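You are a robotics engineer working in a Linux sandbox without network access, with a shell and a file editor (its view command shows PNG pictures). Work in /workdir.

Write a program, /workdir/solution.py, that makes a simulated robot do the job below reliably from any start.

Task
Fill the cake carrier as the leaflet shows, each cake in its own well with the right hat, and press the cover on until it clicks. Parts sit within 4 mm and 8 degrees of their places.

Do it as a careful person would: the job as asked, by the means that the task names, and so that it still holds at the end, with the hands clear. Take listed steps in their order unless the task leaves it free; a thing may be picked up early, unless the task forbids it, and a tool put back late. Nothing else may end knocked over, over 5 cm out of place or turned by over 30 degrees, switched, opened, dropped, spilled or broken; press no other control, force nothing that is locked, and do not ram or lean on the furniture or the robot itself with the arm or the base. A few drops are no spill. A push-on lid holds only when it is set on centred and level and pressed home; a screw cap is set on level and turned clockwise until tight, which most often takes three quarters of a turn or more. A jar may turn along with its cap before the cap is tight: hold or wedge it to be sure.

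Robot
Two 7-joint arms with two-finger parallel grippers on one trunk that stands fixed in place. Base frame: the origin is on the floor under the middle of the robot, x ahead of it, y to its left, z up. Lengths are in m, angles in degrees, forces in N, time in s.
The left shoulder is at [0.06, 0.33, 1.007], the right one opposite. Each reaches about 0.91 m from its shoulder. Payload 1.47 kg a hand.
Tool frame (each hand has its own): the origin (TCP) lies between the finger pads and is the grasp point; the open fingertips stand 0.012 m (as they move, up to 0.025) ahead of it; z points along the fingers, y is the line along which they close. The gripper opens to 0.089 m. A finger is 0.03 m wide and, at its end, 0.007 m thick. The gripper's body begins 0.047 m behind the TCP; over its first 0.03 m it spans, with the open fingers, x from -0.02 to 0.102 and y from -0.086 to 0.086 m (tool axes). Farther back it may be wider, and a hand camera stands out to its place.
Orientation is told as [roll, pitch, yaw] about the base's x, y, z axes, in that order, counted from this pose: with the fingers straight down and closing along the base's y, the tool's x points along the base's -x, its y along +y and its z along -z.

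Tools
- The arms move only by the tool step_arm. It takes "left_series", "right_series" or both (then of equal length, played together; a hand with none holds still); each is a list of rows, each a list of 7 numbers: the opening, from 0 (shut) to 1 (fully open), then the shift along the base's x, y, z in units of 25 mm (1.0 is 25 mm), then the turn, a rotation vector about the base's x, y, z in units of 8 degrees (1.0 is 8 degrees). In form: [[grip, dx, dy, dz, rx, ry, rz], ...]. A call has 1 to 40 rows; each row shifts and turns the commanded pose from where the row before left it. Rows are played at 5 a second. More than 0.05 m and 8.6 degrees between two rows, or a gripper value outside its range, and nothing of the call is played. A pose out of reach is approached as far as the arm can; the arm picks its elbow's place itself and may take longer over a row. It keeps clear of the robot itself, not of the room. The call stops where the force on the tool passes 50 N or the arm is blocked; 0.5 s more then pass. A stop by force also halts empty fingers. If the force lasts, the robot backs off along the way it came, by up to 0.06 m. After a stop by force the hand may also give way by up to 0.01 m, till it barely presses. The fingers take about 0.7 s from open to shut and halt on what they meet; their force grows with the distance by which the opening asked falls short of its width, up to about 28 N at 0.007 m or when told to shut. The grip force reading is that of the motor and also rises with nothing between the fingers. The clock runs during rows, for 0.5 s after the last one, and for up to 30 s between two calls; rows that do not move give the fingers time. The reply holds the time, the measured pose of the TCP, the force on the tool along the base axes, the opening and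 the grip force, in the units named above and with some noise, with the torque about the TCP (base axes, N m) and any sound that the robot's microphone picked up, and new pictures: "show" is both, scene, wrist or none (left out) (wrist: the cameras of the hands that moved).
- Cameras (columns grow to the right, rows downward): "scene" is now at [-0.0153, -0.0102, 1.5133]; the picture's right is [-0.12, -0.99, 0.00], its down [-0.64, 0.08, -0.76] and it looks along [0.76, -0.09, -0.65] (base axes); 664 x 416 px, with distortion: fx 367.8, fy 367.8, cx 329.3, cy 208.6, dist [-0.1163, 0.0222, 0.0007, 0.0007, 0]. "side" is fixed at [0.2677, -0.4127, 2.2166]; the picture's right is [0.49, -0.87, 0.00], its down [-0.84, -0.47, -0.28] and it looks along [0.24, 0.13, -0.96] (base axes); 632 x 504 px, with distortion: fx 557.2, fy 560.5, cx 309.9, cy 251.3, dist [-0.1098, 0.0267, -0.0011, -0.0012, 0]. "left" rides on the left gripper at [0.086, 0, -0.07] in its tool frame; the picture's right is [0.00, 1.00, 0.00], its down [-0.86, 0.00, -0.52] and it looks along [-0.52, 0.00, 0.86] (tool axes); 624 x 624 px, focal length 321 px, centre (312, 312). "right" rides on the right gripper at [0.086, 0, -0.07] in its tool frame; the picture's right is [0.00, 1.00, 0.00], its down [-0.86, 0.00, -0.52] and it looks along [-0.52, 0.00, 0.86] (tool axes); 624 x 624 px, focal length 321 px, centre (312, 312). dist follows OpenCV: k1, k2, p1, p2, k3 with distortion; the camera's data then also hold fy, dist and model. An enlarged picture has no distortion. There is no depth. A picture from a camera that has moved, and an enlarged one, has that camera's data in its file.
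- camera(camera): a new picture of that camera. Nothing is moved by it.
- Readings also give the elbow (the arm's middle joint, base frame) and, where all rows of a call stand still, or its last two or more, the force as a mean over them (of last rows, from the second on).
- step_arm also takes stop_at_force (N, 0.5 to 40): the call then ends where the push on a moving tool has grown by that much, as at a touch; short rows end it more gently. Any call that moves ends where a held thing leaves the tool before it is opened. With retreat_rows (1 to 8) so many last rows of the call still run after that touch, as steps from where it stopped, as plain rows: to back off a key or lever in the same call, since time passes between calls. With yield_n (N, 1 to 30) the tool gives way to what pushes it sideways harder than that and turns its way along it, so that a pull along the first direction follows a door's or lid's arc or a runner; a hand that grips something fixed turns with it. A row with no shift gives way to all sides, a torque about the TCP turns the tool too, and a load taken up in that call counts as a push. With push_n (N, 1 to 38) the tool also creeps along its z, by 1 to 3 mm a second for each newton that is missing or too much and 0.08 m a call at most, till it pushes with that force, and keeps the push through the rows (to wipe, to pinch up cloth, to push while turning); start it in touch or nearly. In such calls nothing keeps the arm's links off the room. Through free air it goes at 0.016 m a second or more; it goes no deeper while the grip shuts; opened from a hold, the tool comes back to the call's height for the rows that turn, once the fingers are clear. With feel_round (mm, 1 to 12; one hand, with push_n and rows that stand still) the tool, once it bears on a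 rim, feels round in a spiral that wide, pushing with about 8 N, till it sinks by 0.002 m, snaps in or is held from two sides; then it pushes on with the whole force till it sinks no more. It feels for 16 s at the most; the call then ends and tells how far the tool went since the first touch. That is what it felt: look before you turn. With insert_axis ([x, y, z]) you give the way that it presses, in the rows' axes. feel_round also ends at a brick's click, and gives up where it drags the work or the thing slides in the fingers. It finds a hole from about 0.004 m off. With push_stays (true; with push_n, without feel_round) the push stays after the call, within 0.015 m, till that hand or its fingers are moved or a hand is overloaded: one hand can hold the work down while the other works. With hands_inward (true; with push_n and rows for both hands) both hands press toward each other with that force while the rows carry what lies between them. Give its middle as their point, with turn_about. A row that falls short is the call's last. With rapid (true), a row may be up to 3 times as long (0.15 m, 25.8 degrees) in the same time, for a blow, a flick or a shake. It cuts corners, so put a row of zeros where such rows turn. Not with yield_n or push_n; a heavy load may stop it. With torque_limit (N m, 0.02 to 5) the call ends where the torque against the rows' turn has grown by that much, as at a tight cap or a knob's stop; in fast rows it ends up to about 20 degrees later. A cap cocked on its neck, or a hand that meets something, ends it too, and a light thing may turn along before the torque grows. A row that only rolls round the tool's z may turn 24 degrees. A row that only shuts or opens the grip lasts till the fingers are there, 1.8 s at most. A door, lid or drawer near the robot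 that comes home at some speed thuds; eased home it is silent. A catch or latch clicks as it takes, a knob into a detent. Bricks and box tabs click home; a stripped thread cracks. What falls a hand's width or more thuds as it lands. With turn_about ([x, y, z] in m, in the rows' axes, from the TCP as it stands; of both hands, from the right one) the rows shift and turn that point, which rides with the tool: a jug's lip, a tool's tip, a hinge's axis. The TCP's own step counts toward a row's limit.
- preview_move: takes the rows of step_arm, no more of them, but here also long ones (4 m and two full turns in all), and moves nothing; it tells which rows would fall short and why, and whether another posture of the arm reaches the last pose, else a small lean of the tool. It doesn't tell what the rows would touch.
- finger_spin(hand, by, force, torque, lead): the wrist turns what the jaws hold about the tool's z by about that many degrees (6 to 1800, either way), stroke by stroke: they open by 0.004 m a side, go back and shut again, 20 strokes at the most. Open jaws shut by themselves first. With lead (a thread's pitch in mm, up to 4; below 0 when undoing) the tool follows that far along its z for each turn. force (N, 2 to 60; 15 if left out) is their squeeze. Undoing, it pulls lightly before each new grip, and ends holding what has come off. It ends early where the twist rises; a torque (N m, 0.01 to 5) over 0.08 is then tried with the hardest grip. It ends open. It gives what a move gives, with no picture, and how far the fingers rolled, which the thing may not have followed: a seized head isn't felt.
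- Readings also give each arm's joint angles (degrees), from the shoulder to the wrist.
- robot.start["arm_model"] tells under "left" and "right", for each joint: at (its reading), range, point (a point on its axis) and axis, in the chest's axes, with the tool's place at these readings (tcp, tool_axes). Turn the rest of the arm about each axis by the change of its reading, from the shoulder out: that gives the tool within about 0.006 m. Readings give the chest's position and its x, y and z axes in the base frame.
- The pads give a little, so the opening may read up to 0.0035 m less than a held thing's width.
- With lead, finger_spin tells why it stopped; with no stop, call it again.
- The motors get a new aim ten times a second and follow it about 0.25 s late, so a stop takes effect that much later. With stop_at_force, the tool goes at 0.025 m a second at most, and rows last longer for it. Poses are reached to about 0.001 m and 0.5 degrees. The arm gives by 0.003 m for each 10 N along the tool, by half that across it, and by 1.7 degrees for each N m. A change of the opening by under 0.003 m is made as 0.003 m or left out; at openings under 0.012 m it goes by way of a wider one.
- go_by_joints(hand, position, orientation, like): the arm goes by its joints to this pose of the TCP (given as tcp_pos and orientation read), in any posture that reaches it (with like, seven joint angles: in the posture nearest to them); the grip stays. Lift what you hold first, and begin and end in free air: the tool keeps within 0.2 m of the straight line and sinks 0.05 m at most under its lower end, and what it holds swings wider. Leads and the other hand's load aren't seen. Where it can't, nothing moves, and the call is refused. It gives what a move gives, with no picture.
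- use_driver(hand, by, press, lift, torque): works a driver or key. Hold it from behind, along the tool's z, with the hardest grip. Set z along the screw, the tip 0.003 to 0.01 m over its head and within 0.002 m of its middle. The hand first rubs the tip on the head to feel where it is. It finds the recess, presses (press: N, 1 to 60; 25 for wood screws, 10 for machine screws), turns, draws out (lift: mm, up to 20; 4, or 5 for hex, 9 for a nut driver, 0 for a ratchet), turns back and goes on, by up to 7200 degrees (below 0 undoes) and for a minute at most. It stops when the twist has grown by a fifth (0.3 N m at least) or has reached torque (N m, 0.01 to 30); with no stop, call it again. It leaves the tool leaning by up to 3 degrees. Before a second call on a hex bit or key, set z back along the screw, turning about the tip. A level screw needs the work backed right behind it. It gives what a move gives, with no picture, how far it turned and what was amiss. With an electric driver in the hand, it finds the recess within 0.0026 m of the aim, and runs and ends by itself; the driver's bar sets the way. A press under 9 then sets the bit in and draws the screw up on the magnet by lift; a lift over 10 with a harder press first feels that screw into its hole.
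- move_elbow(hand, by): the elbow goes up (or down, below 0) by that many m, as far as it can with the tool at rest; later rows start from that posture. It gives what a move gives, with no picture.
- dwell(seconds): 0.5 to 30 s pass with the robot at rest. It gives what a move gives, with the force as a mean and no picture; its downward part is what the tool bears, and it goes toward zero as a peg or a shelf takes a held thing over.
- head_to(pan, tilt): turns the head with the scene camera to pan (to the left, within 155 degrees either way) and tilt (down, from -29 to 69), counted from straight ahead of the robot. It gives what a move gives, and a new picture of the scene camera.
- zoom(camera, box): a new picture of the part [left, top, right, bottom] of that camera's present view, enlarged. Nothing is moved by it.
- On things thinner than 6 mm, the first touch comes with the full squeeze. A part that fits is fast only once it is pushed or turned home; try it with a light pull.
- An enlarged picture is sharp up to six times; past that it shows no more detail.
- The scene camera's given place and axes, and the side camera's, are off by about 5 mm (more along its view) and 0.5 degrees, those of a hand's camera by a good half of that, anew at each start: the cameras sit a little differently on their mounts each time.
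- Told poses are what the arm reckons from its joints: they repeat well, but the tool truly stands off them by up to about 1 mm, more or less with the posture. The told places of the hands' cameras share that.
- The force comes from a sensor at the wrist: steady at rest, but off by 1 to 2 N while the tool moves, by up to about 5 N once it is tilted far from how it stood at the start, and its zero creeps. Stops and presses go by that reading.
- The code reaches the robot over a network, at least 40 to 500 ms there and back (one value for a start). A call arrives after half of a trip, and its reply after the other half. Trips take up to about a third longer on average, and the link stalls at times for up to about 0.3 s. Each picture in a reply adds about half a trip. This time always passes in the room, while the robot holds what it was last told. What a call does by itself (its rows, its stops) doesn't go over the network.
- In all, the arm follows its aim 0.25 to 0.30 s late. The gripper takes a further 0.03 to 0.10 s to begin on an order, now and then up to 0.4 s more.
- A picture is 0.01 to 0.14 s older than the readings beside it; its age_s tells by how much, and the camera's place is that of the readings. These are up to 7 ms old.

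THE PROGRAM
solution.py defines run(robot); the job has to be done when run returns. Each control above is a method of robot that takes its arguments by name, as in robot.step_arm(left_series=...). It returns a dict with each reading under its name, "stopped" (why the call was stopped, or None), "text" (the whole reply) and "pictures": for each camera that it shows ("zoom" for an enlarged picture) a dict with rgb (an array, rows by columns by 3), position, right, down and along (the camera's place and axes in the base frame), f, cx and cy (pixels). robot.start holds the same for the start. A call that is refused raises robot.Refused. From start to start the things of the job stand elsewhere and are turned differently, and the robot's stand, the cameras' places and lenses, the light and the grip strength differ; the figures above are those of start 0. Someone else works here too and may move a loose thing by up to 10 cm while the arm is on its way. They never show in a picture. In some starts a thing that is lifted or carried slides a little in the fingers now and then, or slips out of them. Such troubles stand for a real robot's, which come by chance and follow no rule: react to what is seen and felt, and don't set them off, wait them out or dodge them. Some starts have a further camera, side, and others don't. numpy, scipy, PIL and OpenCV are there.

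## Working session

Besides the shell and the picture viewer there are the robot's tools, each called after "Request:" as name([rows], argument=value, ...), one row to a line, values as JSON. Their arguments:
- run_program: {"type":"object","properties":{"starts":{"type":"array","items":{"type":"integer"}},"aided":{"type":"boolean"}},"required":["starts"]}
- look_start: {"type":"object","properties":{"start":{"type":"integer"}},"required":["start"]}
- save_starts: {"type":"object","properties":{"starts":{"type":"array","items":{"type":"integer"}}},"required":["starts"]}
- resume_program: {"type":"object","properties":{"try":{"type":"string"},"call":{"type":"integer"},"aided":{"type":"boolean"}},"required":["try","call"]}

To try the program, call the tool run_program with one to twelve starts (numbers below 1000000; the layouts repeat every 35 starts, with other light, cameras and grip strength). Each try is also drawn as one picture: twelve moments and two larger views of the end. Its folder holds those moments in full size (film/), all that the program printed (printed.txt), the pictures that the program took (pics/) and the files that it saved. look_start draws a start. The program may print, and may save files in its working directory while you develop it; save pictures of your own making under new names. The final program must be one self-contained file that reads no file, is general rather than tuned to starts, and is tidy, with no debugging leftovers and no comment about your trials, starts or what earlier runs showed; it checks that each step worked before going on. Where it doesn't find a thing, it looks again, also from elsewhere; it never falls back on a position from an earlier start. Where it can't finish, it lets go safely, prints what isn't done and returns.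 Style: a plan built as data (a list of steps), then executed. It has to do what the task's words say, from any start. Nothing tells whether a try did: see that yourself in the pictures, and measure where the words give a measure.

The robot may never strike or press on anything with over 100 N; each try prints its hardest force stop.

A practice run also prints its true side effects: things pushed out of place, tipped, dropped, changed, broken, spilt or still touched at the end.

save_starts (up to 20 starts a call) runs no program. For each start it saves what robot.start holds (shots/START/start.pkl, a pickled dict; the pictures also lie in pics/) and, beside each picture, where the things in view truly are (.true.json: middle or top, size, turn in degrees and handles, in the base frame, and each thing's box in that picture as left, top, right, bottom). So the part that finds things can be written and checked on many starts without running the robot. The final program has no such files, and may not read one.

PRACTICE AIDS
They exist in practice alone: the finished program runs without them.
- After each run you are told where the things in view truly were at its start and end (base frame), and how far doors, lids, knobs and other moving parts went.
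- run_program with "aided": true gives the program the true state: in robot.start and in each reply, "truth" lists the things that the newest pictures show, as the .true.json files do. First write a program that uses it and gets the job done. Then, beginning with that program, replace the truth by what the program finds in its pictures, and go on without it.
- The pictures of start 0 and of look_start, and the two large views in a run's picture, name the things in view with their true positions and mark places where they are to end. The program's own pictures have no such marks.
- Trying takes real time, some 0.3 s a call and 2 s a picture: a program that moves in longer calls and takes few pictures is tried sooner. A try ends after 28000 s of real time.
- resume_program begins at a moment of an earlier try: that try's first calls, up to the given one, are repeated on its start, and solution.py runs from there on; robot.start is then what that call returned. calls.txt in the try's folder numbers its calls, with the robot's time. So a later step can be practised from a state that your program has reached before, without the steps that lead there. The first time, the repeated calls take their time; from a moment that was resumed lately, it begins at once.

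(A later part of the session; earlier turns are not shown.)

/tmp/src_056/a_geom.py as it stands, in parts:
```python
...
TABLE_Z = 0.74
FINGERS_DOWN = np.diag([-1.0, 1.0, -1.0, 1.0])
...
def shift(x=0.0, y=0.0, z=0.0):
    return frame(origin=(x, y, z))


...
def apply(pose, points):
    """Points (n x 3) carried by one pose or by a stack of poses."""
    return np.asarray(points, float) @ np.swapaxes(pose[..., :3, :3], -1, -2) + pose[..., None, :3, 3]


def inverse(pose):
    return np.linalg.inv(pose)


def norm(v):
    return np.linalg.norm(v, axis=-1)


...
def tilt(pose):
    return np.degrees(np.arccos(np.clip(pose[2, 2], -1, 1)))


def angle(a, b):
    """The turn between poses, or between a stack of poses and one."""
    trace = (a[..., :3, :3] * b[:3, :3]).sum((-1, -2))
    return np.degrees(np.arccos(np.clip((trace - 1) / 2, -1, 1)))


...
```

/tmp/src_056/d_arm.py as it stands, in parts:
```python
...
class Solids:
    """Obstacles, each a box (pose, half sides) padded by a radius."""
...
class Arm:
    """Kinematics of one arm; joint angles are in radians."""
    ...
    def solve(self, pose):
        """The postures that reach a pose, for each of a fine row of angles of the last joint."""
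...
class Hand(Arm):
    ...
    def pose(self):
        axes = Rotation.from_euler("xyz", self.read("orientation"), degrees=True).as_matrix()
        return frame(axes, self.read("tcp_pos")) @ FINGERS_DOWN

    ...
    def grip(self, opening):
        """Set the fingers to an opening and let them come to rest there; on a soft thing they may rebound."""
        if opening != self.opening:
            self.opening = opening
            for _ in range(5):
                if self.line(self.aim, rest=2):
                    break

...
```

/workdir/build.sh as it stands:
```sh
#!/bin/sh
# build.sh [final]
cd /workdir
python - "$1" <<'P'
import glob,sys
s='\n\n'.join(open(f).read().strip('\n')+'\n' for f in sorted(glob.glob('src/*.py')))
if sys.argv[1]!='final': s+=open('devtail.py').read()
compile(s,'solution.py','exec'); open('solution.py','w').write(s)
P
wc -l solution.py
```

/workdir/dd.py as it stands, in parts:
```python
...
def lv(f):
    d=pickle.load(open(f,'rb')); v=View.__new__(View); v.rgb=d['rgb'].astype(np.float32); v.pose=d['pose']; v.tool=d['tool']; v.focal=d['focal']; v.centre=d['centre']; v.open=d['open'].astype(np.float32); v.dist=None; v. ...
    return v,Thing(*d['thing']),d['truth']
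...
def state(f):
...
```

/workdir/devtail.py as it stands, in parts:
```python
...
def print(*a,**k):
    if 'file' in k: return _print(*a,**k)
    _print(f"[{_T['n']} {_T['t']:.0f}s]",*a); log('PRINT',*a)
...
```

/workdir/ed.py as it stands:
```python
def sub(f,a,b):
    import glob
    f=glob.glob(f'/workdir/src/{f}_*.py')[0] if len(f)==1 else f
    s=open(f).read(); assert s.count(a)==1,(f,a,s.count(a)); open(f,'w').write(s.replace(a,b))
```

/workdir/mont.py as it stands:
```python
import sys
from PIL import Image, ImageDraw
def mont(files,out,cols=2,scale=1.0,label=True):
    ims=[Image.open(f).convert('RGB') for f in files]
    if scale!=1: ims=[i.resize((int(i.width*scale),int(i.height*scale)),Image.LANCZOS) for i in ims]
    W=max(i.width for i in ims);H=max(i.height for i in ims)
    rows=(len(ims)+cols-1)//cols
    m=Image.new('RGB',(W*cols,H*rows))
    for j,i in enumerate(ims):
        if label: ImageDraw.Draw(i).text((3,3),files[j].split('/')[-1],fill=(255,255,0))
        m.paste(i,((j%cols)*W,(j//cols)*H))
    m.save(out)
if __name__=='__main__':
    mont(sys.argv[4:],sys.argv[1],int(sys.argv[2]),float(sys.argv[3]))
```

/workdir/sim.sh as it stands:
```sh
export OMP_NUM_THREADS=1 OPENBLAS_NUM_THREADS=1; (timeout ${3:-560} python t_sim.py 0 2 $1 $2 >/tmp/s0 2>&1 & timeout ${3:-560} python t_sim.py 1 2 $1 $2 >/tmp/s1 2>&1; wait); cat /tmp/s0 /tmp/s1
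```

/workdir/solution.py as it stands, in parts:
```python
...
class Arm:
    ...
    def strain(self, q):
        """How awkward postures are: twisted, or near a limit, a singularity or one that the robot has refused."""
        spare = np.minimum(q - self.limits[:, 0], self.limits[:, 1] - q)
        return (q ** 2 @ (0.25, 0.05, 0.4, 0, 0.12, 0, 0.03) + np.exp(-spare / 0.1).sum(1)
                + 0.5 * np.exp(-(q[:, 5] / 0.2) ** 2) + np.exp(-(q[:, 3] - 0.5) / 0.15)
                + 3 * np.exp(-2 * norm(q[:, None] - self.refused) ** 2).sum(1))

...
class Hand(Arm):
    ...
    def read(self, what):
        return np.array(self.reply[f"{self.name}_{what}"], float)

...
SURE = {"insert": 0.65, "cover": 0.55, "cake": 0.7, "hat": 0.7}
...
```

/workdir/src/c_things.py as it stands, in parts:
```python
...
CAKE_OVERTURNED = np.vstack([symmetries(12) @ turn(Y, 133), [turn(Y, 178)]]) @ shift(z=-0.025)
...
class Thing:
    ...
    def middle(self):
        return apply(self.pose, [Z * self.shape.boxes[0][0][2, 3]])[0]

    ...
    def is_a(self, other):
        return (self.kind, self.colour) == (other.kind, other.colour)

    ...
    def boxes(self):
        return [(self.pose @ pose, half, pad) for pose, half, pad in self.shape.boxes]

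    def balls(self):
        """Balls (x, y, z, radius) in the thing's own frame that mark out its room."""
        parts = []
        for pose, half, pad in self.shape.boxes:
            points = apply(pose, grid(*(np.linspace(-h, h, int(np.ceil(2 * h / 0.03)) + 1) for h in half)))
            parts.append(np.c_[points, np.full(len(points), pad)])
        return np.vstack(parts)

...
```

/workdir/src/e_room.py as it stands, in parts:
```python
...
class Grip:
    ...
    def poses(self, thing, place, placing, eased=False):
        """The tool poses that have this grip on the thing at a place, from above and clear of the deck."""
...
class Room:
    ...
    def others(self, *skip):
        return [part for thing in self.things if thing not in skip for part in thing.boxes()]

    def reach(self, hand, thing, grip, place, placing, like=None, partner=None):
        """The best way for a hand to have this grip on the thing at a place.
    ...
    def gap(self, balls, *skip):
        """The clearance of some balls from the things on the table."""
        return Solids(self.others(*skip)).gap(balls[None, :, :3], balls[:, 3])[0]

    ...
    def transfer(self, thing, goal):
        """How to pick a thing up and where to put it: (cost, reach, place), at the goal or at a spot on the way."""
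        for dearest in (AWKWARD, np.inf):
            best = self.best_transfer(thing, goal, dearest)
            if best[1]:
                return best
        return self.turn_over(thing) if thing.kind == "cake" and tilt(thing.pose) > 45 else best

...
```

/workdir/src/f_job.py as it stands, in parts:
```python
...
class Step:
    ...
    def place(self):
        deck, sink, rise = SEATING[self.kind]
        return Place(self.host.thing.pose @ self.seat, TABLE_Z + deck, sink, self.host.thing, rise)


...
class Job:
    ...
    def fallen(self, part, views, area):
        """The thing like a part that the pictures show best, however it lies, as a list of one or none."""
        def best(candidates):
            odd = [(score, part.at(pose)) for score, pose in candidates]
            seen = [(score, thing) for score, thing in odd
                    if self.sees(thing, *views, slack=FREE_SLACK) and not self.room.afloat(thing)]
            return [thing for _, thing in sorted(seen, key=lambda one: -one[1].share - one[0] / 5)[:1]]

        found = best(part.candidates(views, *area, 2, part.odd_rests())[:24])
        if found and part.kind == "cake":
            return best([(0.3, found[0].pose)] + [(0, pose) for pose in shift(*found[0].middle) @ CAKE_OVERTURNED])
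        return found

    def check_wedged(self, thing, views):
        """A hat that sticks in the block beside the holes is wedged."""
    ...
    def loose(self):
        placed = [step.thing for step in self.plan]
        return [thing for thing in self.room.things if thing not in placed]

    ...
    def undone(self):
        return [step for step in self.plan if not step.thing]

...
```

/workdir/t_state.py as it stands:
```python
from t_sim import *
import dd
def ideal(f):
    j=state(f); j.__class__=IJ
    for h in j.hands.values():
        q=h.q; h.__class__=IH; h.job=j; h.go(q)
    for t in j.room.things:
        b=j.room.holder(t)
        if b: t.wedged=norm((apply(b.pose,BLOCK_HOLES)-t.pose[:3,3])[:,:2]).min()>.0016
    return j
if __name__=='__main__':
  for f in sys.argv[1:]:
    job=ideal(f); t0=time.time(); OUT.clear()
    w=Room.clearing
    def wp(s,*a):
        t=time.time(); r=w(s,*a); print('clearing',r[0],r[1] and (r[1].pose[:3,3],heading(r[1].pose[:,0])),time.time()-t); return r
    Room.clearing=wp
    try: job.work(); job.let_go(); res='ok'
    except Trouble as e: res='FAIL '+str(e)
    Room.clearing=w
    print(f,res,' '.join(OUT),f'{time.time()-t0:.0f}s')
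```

```bash
cd /workdir && cat > b3.py <<'E'
from dd import *
job=state('runs/056_start12/st/0152_cake.pkl'); room=job.room
st=job.undone()[0]; th=min((t for t in job.loose() if t.is_a(st)),key=lambda t:norm(t.middle[:2]-(.51,.181)))
c,p,pl=room.transfer(th,st.place); print(c,p.hand.name,tilt(p.grip.pose@FINGERS_DOWN),p.grip.cost)
r=room.reach(p.hand,th,p.grip,st.place,True); print('rough',r.cost,np.degrees(r.posture))
v,t2,T=lv(glob.glob('runs/056_start12/v/0164_hold*.pkl')[0]); g=replace(p.grip,pose=inverse(t2.pose)@v.tool)
for name,gg in (('nominal',p.grip),('measured',g)):
    ps=gg.poses(th,st.place,True,True); a=angle(ps,r.pose); B=gg.balls(True)
    print(name,len(gg.poses(th,st.place,True)),len(ps),tilt(gg.pose@FINGERS_DOWN))
    S=Solids(room.others(th,st.place.host)+st.place.host.boxes()[1:])
    for q in ps[a<16]:
        print('  ',(S.gap(apply(q,B[:,:3])[None],B[:,3])*1000).round(1),len(p.hand.solve(q)),len(p.hand.solve(shift(z=.08)@q)),norm(apply(q,[-Arm.HAND*Z])[0]-p.hand.shoulder), (apply(q,B[:,:3])[:,2]-B[:,3]).min()-TABLE_Z)
E
python b3.py
```

```text
1.0581579873685678 left 9.999999999999975 0.2
rough 0.7516741763222765 [24.4485 59.0273  5.1337 45.9999 -7.3928 65.4787 16.    ]
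nominal 36 36 9.999999999999975
   [1.2] 34 42 0.7032004653609507 0.024001152581046736
   [5.7] 34 40 0.7042945545571953 0.024001354674591968
   [5.6] 36 36 0.7067616403523382 0.024001065315521708
measured 36 36 7.245725499487255
   [4.] 30 0 0.7165964582990236 0.026584255167814486
   [8.1] 28 0 0.7171789627609436 0.02658394424161281
   [6.1] 28 0 0.7187086387390647 0.026583653395628848
```

```bash
cd /workdir && python - <<'E'
from ed import *
sub('f','''        if found and part.kind == "cake":
            return best([(0.3, found[0].pose)] + [(0, pose) for pose in shift(*found[0].middle) @ CAKE_OVERTURNED])
        return found
''','''        if found and part.kind == "cake":
            overturned = best((0, pose) for pose in shift(*found[0].middle) @ CAKE_OVERTURNED)
            return [cake for cake in overturned if cake.share > max(found[0].share, SURE["cake"])] or found
        return found
''')
sub('d',"np.exp(-(q[:, 3] - 0.5) / 0.15)","np.exp(-(q[:, 3] - 0.65) / 0.15)")
E
(sh sim.sh 0 1 2>&1 | cut -c1-200); python t_state.py runs/056_start14/st/0303_dig.pkl runs/056_start8/st/0326_cake.pkl runs/055_start12/st/0450_dig.pkl | cut -c1-260
./build.sh && cat inject.py >> solution.py && python -c "compile(open('solution.py').read(),'s','exec')"
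```

```text
0 0 ok l25 l35 r10 r25 l25 l10 l10 r66 r105> r66 r72 r120> l66 r105P> r66 r66 r30 23s
0 2 ok r35 r10 r25 r10 l25 r25 l25 r92> r66 r105> r66 r105> r66 r105> r66 r105> r66 r105> r66 r0 29s
0 5 ok l25 r25 r25 r25 l25 l25 l25 r66 r120> l66 r66 l66 r105> r66 r105> r66 r68!> r30 26s
0 7 ok l10 l25 l10 l10 l10 l25 l10 r120> l66 r66 l92> l66 r105> l66 r66 r105> r66 r30 20s
0 9 ok l35 r25 l35 r10 l25 l10 l10 l92> l66 r66 r66 r105> r66 r66 r105P> l66 r15 19s
0 12 ok l10 l25 r25 l10 l10 l10 l10 r66 r66 r66 l66 r66 r105> r66 r45 24s
0 14 ok l25 l35 r25 l25 l25 l10 l25 r66 r66 r92> r66 r105P> l66 r105> l66 r92> r66 r45 24s
0 1 ok l10 l25 r10 r10 l25 l10 l10 r72 r120> l66 r66 r66 r120> r66 r120> r66 r15 24s
0 3 ok l25 r25 r25 r25 l25 l10 l10 r66 r66 r105> l66 r92P> r66 r92> l66 r66 r15 21s
0 6 ok r60!> l25 r25 r10 r10 l25 l10 l10 r105> l66 r66 r60 r15 r92> r66 r66 r60!> r66 r15 26s
0 8 ok l25 r25 r25 r10 l45 l10 l10 r92> r66 r105> r66 r66 r66 l105> l66 r105> r66 r30 34s
0 11 ok l25> l35 r25 l35 r25 l25 l10 l10 r66 r66 l92> l66 r105P> l66 r105> l66 r66 r35!> r15 25s
0 13 ok r35 r25 r10 r10 l25 l10 l10 r120> l66 r66 r66 r66 r105> r66 r105P> r66 r0 23s
0 18 ok l10 l10 r10 l10 l10 l10 r25 r66 r66 r66 l66 r105> l66 r105> r66 r0 22s
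runs/056_start14/st/0303_dig.pkl ok l100!> l45 l10 l10 r66 r92> r66 r105> r66 r105P> l66 r105> r66 r66 r45 30s
runs/056_start8/st/0326_cake.pkl ok r85!> r45 l10 r92> r66 r105> r66 r66 r66 r92P> l66 r105> r66 r30 39s
runs/055_start12/st/0450_dig.pkl ok r10> l25> l120> l25 r25 l105> r66 r66 l66 l105P> r66 r105> r66 r45 22s
2095 solution.py
```

Request:
run_program(starts=[8,11,14,4], aided=true)

```text
start 8: the program ran to its end; ended at 1570 s after 785 calls; force stops 0; side effects: none; picture: runs/057_start8/film.png
truly, at the start (base frame, m): teal carrier base middle [0.599, -0.162, 0.751], turned 157.0 degrees; white six well insert middle [0.735, 0.137, 0.761], turned -87.0 degrees; lemon bite cake middle [0.579, 0.175, 0.767], turned -92.0 degrees; blue hat pick middle [0.634, -0.391, 0.751], turned 94.0 degrees; red velvet bite cake middle [0.526, 0.363, 0.763], turned -70.0 degrees; green hat pick middle [0.58, -0.546, 0.751], turned -55.0 degrees; chocolate bite cake middle [0.63, 0.323, 0.765], turned -6.0 degrees; pink hat pick middle [0.452, -0.377, 0.75], turned -136.0 degrees; chocolate bite cake middle [0.576, 0.087, 0.767], turned -92.0 degrees; pink hat pick middle [0.581, -0.352, 0.751], turned 112.0 degrees; red velvet bite cake middle [0.494, 0.09, 0.767], turned -92.0 degrees; green hat pick middle [0.413, -0.398, 0.75], turned 117.0 degrees; lemon bite cake middle [0.483, 0.191, 0.767], turned -12.0 degrees; blue hat pick middle [0.545, -0.288, 0.75], turned 28.0 degrees; clear carrier cover middle [0.852, -0.465, 0.811], turned 7.0 degrees; pick block middle [0.484, -0.445, 0.752], turned -93.0 degrees
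truly, at the end (base frame, m): teal carrier base middle [0.601, -0.161, 0.751], turned 157.0 degrees; white six well insert middle [0.601, -0.161, 0.765], turned 157.0 degrees; lemon bite cake middle [0.687, -0.156, 0.767], turned -84.0 degrees; blue hat pick middle [0.687, -0.156, 0.806], turned -77.0 degrees; red velvet bite cake middle [0.617, -0.125, 0.767], turned 177.0 degrees; green hat pick middle [0.617, -0.125, 0.806], turned -57.0 degrees; chocolate bite cake middle [0.547, -0.095, 0.767], turned -15.0 degrees; pink hat pick middle [0.547, -0.095, 0.806], turned 130.0 degrees; chocolate bite cake middle [0.655, -0.229, 0.767], turned -109.0 degrees; pink hat pick middle [0.656, -0.229, 0.806], turned -98.0 degrees; red velvet bite cake middle [0.586, -0.197, 0.767], turned -76.0 degrees; green hat pick middle [0.586, -0.198, 0.806], turned -146.0 degrees; lemon bite cake middle [0.517, -0.168, 0.767], turned -28.0 degrees; blue hat pick middle [0.517, -0.168, 0.806], turned -78.0 degrees; clear carrier cover middle [0.601, -0.161, 0.815], turned -23.0 degrees; pick block middle [0.484, -0.445, 0.752], turned -93.0 degrees
[127 244s] the lemon cake slipped out of the fingers
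[284 558s] the lemon cake slipped out of the fingers
[521 1036s] the pink hat slipped out of the fingers
[782 1570s] The carrier is filled and its cover has clicked home.
calls 782 sim 1570s real 1604s cpu 172s mem 334

start 11: the program ran to its end; ended at 1478 s after 766 calls; force stops 0; side effects: none; picture: runs/057_start11/film.png
truly, at the start (base frame, m): teal carrier base middle [0.715, -0.021, 0.751], turned -15.0 degrees; white six well insert middle [0.83, 0.293, 0.761], turned -89.0 degrees; lemon bite cake middle [0.622, 0.287, 0.767], turned -86.0 degrees; blue hat pick middle [0.527, -0.131, 0.751], turned -176.0 degrees; red velvet bite cake middle [0.527, 0.429, 0.765], turned -164.0 degrees; green hat pick middle [0.513, -0.344, 0.75], turned 154.0 degrees; chocolate bite cake middle [0.634, 0.377, 0.767], turned -19.0 degrees; pink hat pick middle [0.697, -0.185, 0.751], turned -83.0 degrees; chocolate bite cake middle [0.628, 0.2, 0.767], turned -86.0 degrees; pink hat pick middle [0.62, -0.586, 0.75], turned 179.0 degrees; red velvet bite cake middle [0.547, 0.193, 0.767], turned -86.0 degrees; green hat pick middle [0.552, 0.002, 0.75], turned -122.0 degrees; lemon bite cake middle [0.54, 0.281, 0.767], turned -86.0 degrees; blue hat pick middle [0.539, -0.359, 0.76], turned -105.0 degrees; clear carrier cover middle [0.769, -0.419, 0.811], turned -102.0 degrees; pick block middle [0.58, -0.323, 0.752], turned -90.0 degrees
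truly, at the end (base frame, m): teal carrier base middle [0.718, -0.017, 0.751], turned -15.0 degrees; white six well insert middle [0.717, -0.017, 0.765], turned 165.0 degrees; lemon bite cake middle [0.801, 0.001, 0.767], turned -139.0 degrees; blue hat pick middle [0.801, 0.001, 0.806], turned -139.0 degrees; red velvet bite cake middle [0.728, 0.022, 0.767], turned 92.0 degrees; green hat pick middle [0.706, -0.056, 0.806], turned -143.0 degrees; chocolate bite cake middle [0.655, 0.042, 0.767], turned 9.0 degrees; pink hat pick middle [0.655, 0.042, 0.806], turned -139.0 degrees; chocolate bite cake middle [0.78, -0.075, 0.767], turned -101.0 degrees; pink hat pick middle [0.781, -0.075, 0.806], turned -55.0 degrees; red velvet bite cake middle [0.707, -0.056, 0.767], turned 111.0 degrees; green hat pick middle [0.727, 0.022, 0.806], turned 69.0 degrees; lemon bite cake middle [0.633, -0.036, 0.767], turned -122.0 degrees; blue hat pick middle [0.634, -0.036, 0.806], turned -72.0 degrees; clear carrier cover middle [0.718, -0.017, 0.815], turned 165.0 degrees; pick block middle [0.58, -0.323, 0.752], turned -90.0 degrees
[167 316s] the red velvet cake slipped out of the fingers
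[310 581s] the chocolate cake slipped out of the fingers
[514 979s] the green hat slipped out of the fingers
[766 1478s] The carrier is filled and its cover has clicked home.
calls 766 sim 1478s real 1466s cpu 141s mem 351

start 14: the program ran to its end; ended at 688 s after 382 calls; force stops 0; side effects: none; picture: runs/057_start14/film.png
truly, at the start (base frame, m): teal carrier base middle [0.7, -0.044, 0.751], turned -86.0 degrees; white six well insert middle [0.794, 0.303, 0.761], turned -88.0 degrees; lemon bite cake middle [0.655, 0.261, 0.767], turned -89.0 degrees; blue hat pick middle [0.742, -0.463, 0.75], turned -171.0 degrees; red velvet bite cake middle [0.542, 0.364, 0.767], turned 121.0 degrees; green hat pick middle [0.752, -0.566, 0.75], turned 49.0 degrees; chocolate bite cake middle [0.653, 0.349, 0.767], turned -89.0 degrees; pink hat pick middle [0.556, -0.303, 0.75], turned -129.0 degrees; chocolate bite cake middle [0.666, 0.176, 0.767], turned 112.0 degrees; pink hat pick middle [0.643, -0.556, 0.75], turned -170.0 degrees; red velvet bite cake middle [0.583, 0.138, 0.767], turned 13.0 degrees; green hat pick middle [0.585, -0.107, 0.75], turned -30.0 degrees; lemon bite cake middle [0.573, 0.26, 0.767], turned -89.0 degrees; blue hat pick middle [0.584, -0.178, 0.751], turned -33.0 degrees; clear carrier cover middle [0.89, -0.378, 0.811], turned -37.0 degrees; small baking sheet middle [0.614, 0.26, 0.742], turned -89.0 degrees
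truly, at the end (base frame, m): teal carrier base middle [0.701, -0.044, 0.751], turned -86.0 degrees; white six well insert middle [0.701, -0.044, 0.765], turned -86.0 degrees; lemon bite cake middle [0.655, 0.261, 0.767], turned -89.0 degrees; blue hat pick middle [0.742, -0.463, 0.75], turned -171.0 degrees; red velvet bite cake middle [0.542, 0.364, 0.767], turned 121.0 degrees; green hat pick middle [0.752, -0.566, 0.75], turned 49.0 degrees; chocolate bite cake middle [0.653, 0.349, 0.767], turned -89.0 degrees; pink hat pick middle [0.556, -0.303, 0.75], turned -129.0 degrees; chocolate bite cake middle [0.666, 0.176, 0.767], turned 112.0 degrees; pink hat pick middle [0.643, -0.556, 0.75], turned -170.0 degrees; red velvet bite cake middle [0.583, 0.138, 0.767], turned 13.0 degrees; green hat pick middle [0.585, -0.107, 0.75], turned -30.0 degrees; lemon bite cake middle [0.871, -0.111, 0.763], turned -82.0 degrees; blue hat pick middle [0.584, -0.178, 0.751], turned -33.0 degrees; clear carrier cover middle [0.89, -0.378, 0.811], turned -37.0 degrees; pick block middle [0.631, -0.338, 0.752], turned -86.0 degrees
[90 157s] the lemon cake slipped out of the fingers
[151 252s] there is no way to take the lemon cake
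[196 337s] there is no way to take the lemon cake
[242 427s] there is no way to take the lemon cake
[291 516s] there is no way to take the lemon cake
[339 601s] there is no way to take the lemon cake
[381 676s] there is no way to take the lemon cake
[382 688s] Not in place: lemon cake, red velvet cake, chocolate cake, chocolate cake, red velvet cake, lemon cake, pink hat, green hat, blue hat, blue hat, green hat, pink hat, cover
calls 382 sim 688s real 787s cpu 176s mem 339

start 4: the program ran to its end; ended at 1708 s after 923 calls; force stops 0; side effects: none; picture: runs/057_start4/film.png
truly, at the start (base frame, m): teal carrier base middle [0.659, -0.071, 0.751], turned 177.0 degrees; white six well insert middle [0.774, 0.298, 0.761], turned -84.0 degrees; lemon bite cake middle [0.628, 0.291, 0.767], turned -17.0 degrees; blue hat pick middle [0.486, -0.261, 0.75], turned 105.0 degrees; red velvet bite cake middle [0.483, 0.375, 0.766], turned -114.0 degrees; green hat pick middle [0.497, -0.16, 0.75], turned -2.0 degrees; chocolate bite cake middle [0.618, 0.392, 0.767], turned 1.0 degrees; pink hat pick middle [0.765, 0.072, 0.75], turned -90.0 degrees; chocolate bite cake middle [0.607, 0.205, 0.767], turned -90.0 degrees; pink hat pick middle [0.472, -0.107, 0.75], turned -11.0 degrees; red velvet bite cake middle [0.513, 0.162, 0.767], turned -154.0 degrees; green hat pick middle [0.49, -0.028, 0.751], turned 1.0 degrees; lemon bite cake middle [0.526, 0.294, 0.767], turned -90.0 degrees; blue hat pick middle [0.486, -0.362, 0.75], turned 134.0 degrees; clear carrier cover middle [0.784, -0.353, 0.811], turned 160.0 degrees; small baking sheet middle [0.567, 0.293, 0.742], turned -90.0 degrees
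truly, at the end (base frame, m): teal carrier base middle [0.664, -0.066, 0.751], turned 177.0 degrees; white six well insert middle [0.665, -0.065, 0.765], turned 177.0 degrees; lemon bite cake middle [0.744, -0.028, 0.767], turned -123.0 degrees; blue hat pick middle [0.744, -0.028, 0.806], turned -162.0 degrees; red velvet bite cake middle [0.668, -0.025, 0.767], turned 147.0 degrees; green hat pick middle [0.668, -0.026, 0.806], turned -74.0 degrees; chocolate bite cake middle [0.739, -0.108, 0.767], turned -49.0 degrees; pink hat pick middle [0.592, -0.022, 0.806], turned -136.0 degrees; chocolate bite cake middle [0.592, -0.022, 0.767], turned -67.0 degrees; pink hat pick middle [0.739, -0.107, 0.806], turned -16.0 degrees; red velvet bite cake middle [0.663, -0.105, 0.767], turned -134.0 degrees; green hat pick middle [0.663, -0.105, 0.806], turned -12.0 degrees; lemon bite cake middle [0.588, -0.102, 0.767], turned 38.0 degrees; blue hat pick middle [0.588, -0.102, 0.806], turned -154.0 degrees; clear carrier cover middle [0.664, -0.066, 0.815], turned 177.0 degrees; pick block middle [0.557, -0.324, 0.752], turned -89.0 degrees
[81 146s] the chocolate cake is not where it was
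[240 425s] the lemon cake slipped out of the fingers
[423 764s] the green hat slipped out of the fingers
[806 1490s] the cover slipped out of the fingers
[841 1557s] the cover slipped out of the fingers
[921 1708s] The carrier is filled and its cover has clicked home.
calls 921 sim 1708s real 1666s cpu 145s mem 338
```

```bash
cd /workdir && cp /tmp/final_v1.py solution.py; for s in 8 11 14; do echo "== $s"; grep -h "cake" runs/057_start$s/log.txt | grep "ttilt \([2-9][0-9]\|1[0-9][0-9]\)\|INJECT" | grep -v closer| sed 's/  */ /g' | cut -c1-200 | head -12; done; python mont.py /tmp/m57.png 2 0.7 $(ls runs/057_start14/v/*lemon_cake.jpg | tail -2); ls runs/057_start14/st
```

```text
== 8
[121 233s] INJECT DROP lemon cake [0.025, 0.02, 0.02]
[155 292s] found lemon cake q0.70 at [ 0.779 -0.064 0.765] tilt 78 err [-0.1 -1.3 1.3] ttilt 81
[189 380s] sees True lemon cake q0.74 at [ 0.779 -0.064 0.765] tilt 81 err [-0.3 -0.6 0.5] ttilt 81
[278 548s] INJECT DROP lemon cake [-0.02, -0.025, 0.02]
[312 606s] found lemon cake q0.79 at [ 0.455 -0.281 0.76 ] tilt 179 err [-0.5 -1.2 -3.6] ttilt 176
[340 684s] sees True lemon cake q0.97 at [ 0.455 -0.281 0.763] tilt 178 err [-1.5 -0.5 -0.8] ttilt 176
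[349 703s] hold True lemon cake q0.67 at [ 0.469 -0.249 0.848] tilt 79 err [ 0.4 -1.5 4.2] ttilt 79 shift [ 2.9 -0.1 -2.1] [-0. 1.8 0.1] w 0.0455 2.5
[360 726s] sees True lemon cake q0.40 at [ 0.472 -0.246 0.765] tilt 81 err [0.5 0.7 0.6] ttilt 81
== 11
[161 305s] INJECT DROP red velvet cake [-0.02, 0.03, 0.03]
[304 571s] INJECT DROP chocolate cake [0.015, -0.02, 0]
== 14
[84 147s] INJECT DROP lemon cake [0.025, -0.02, 0.03]
[118 194s] found lemon cake q0.98 at [ 0.871 -0.112 0.764] tilt 179 err [ 0.3 -0.8 1.3] ttilt 180
[171 289s] found lemon cake q0.99 at [ 0.872 -0.112 0.763] tilt 179 err [ 0.6 -1.2 0.2] ttilt 180
[216 375s] found lemon cake q0.99 at [ 0.872 -0.112 0.763] tilt 179 err [ 0.6 -0.9 0.2] ttilt 180
[262 463s] found lemon cake q1.00 at [ 0.872 -0.112 0.763] tilt 179 err [ 0.6 -0.9 0.3] ttilt 180
[311 553s] found lemon cake q1.00 at [ 0.872 -0.112 0.764] tilt 179 err [ 0.6 -1. 0.7] ttilt 180
[359 637s] found lemon cake q0.99 at [ 0.872 -0.112 0.764] tilt 179 err [ 0.6 -1. 0.9] ttilt 180
0046_insert.pkl
0070_cake.pkl
0151_cake.pkl
0196_cake.pkl
0242_cake.pkl
0291_cake.pkl
0339_cake.pkl
0381_cake.pkl
```

View /workdir/runs/057_start14/film.png

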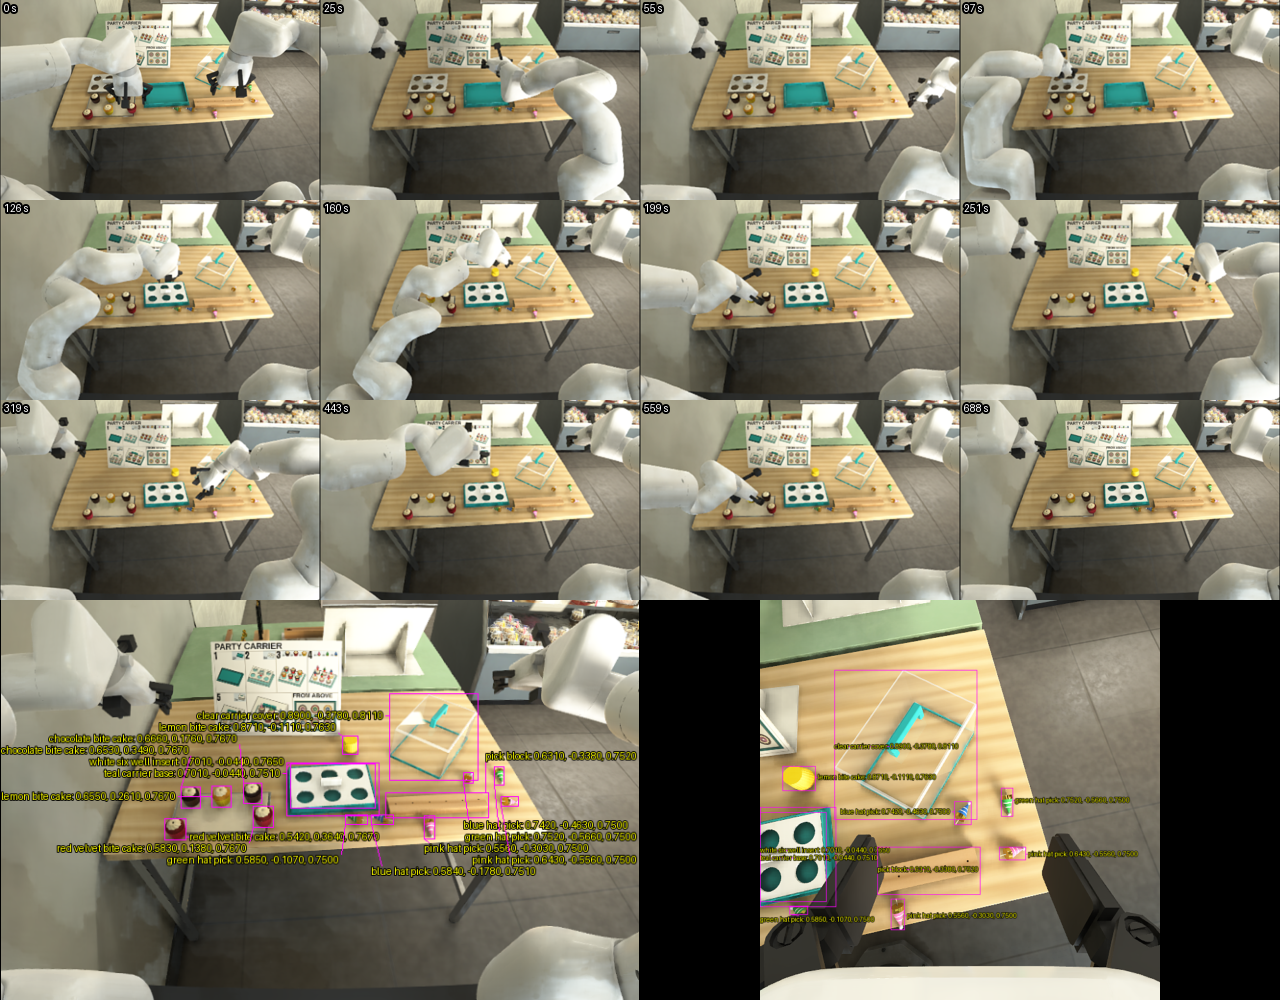

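```bash
cd /workdir && ls && cat build.sh && md5sum solution.py /tmp/final_v1.py && wc -l src/*.py && cat t_state.py
```

```text
F.pkl
a.py
b.py
b2.py
b3.py
build.sh
dd.py
devlib.py
devtail.py
dl.py
dv.py
ed.py
exp.py
exp2.py
exp3.py
exp5.py
exp6.py
exp7.py
exp8.py
exp_hat.py
gripstats.py
inject.py
inject2.py
kin.py
lg.sh
mont.py
pics
refine.py
runs
shots
sim.sh
solution.py
src
start0
stats.py
t4.py
t5.py
t_around.py
t_fall.py
t_find.py
t_plan.py
t_sim.py
t_start.py
t_state.py
t_table.py
tab.py
tables.pkl
#!/bin/sh
# build.sh [final]
cd /workdir
python - "$1" <<'P'
import glob,sys
s='\n\n'.join(open(f).read().strip('\n')+'\n' for f in sorted(glob.glob('src/*.py')))
if sys.argv[1]!='final': s+=open('devtail.py').read()
compile(s,'solution.py','exec'); open('solution.py','w').write(s)
P
wc -l solution.py
4278ba589cd244b3f8d8f711c788046e  solution.py
4278ba589cd244b3f8d8f711c788046e  /tmp/final_v1.py
   98 src/a_geom.py
  216 src/b_view.py
  279 src/c_things.py
  387 src/d_arm.py
  357 src/e_room.py
  646 src/f_job.py
 1983 total
from t_sim import *
import dd
def ideal(f):
    j=state(f); j.__class__=IJ
    for h in j.hands.values():
        q=h.q; h.__class__=IH; h.job=j; h.go(q)
    for t in j.room.things:
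        b=j.room.holder(t)
        if b: t.wedged=norm((apply(b.pose,BLOCK_HOLES)-t.pose[:3,3])[:,:2]).min()>.0016
    return j
if __name__=='__main__':
  for f in sys.argv[1:]:
    job=ideal(f); t0=time.time(); OUT.clear()
    w=Room.clearing
    def wp(s,*a):
        t=time.time(); r=w(s,*a); print('clearing',r[0],r[1] and (r[1].pose[:3,3],heading(r[1].pose[:,0])),time.time()-t); return r
    Room.clearing=wp
    try: job.work(); job.let_go(); res='ok'
    except Trouble as e: res='FAIL '+str(e)
    Room.clearing=w
    print(f,res,' '.join(OUT),f'{time.time()-t0:.0f}s')
```

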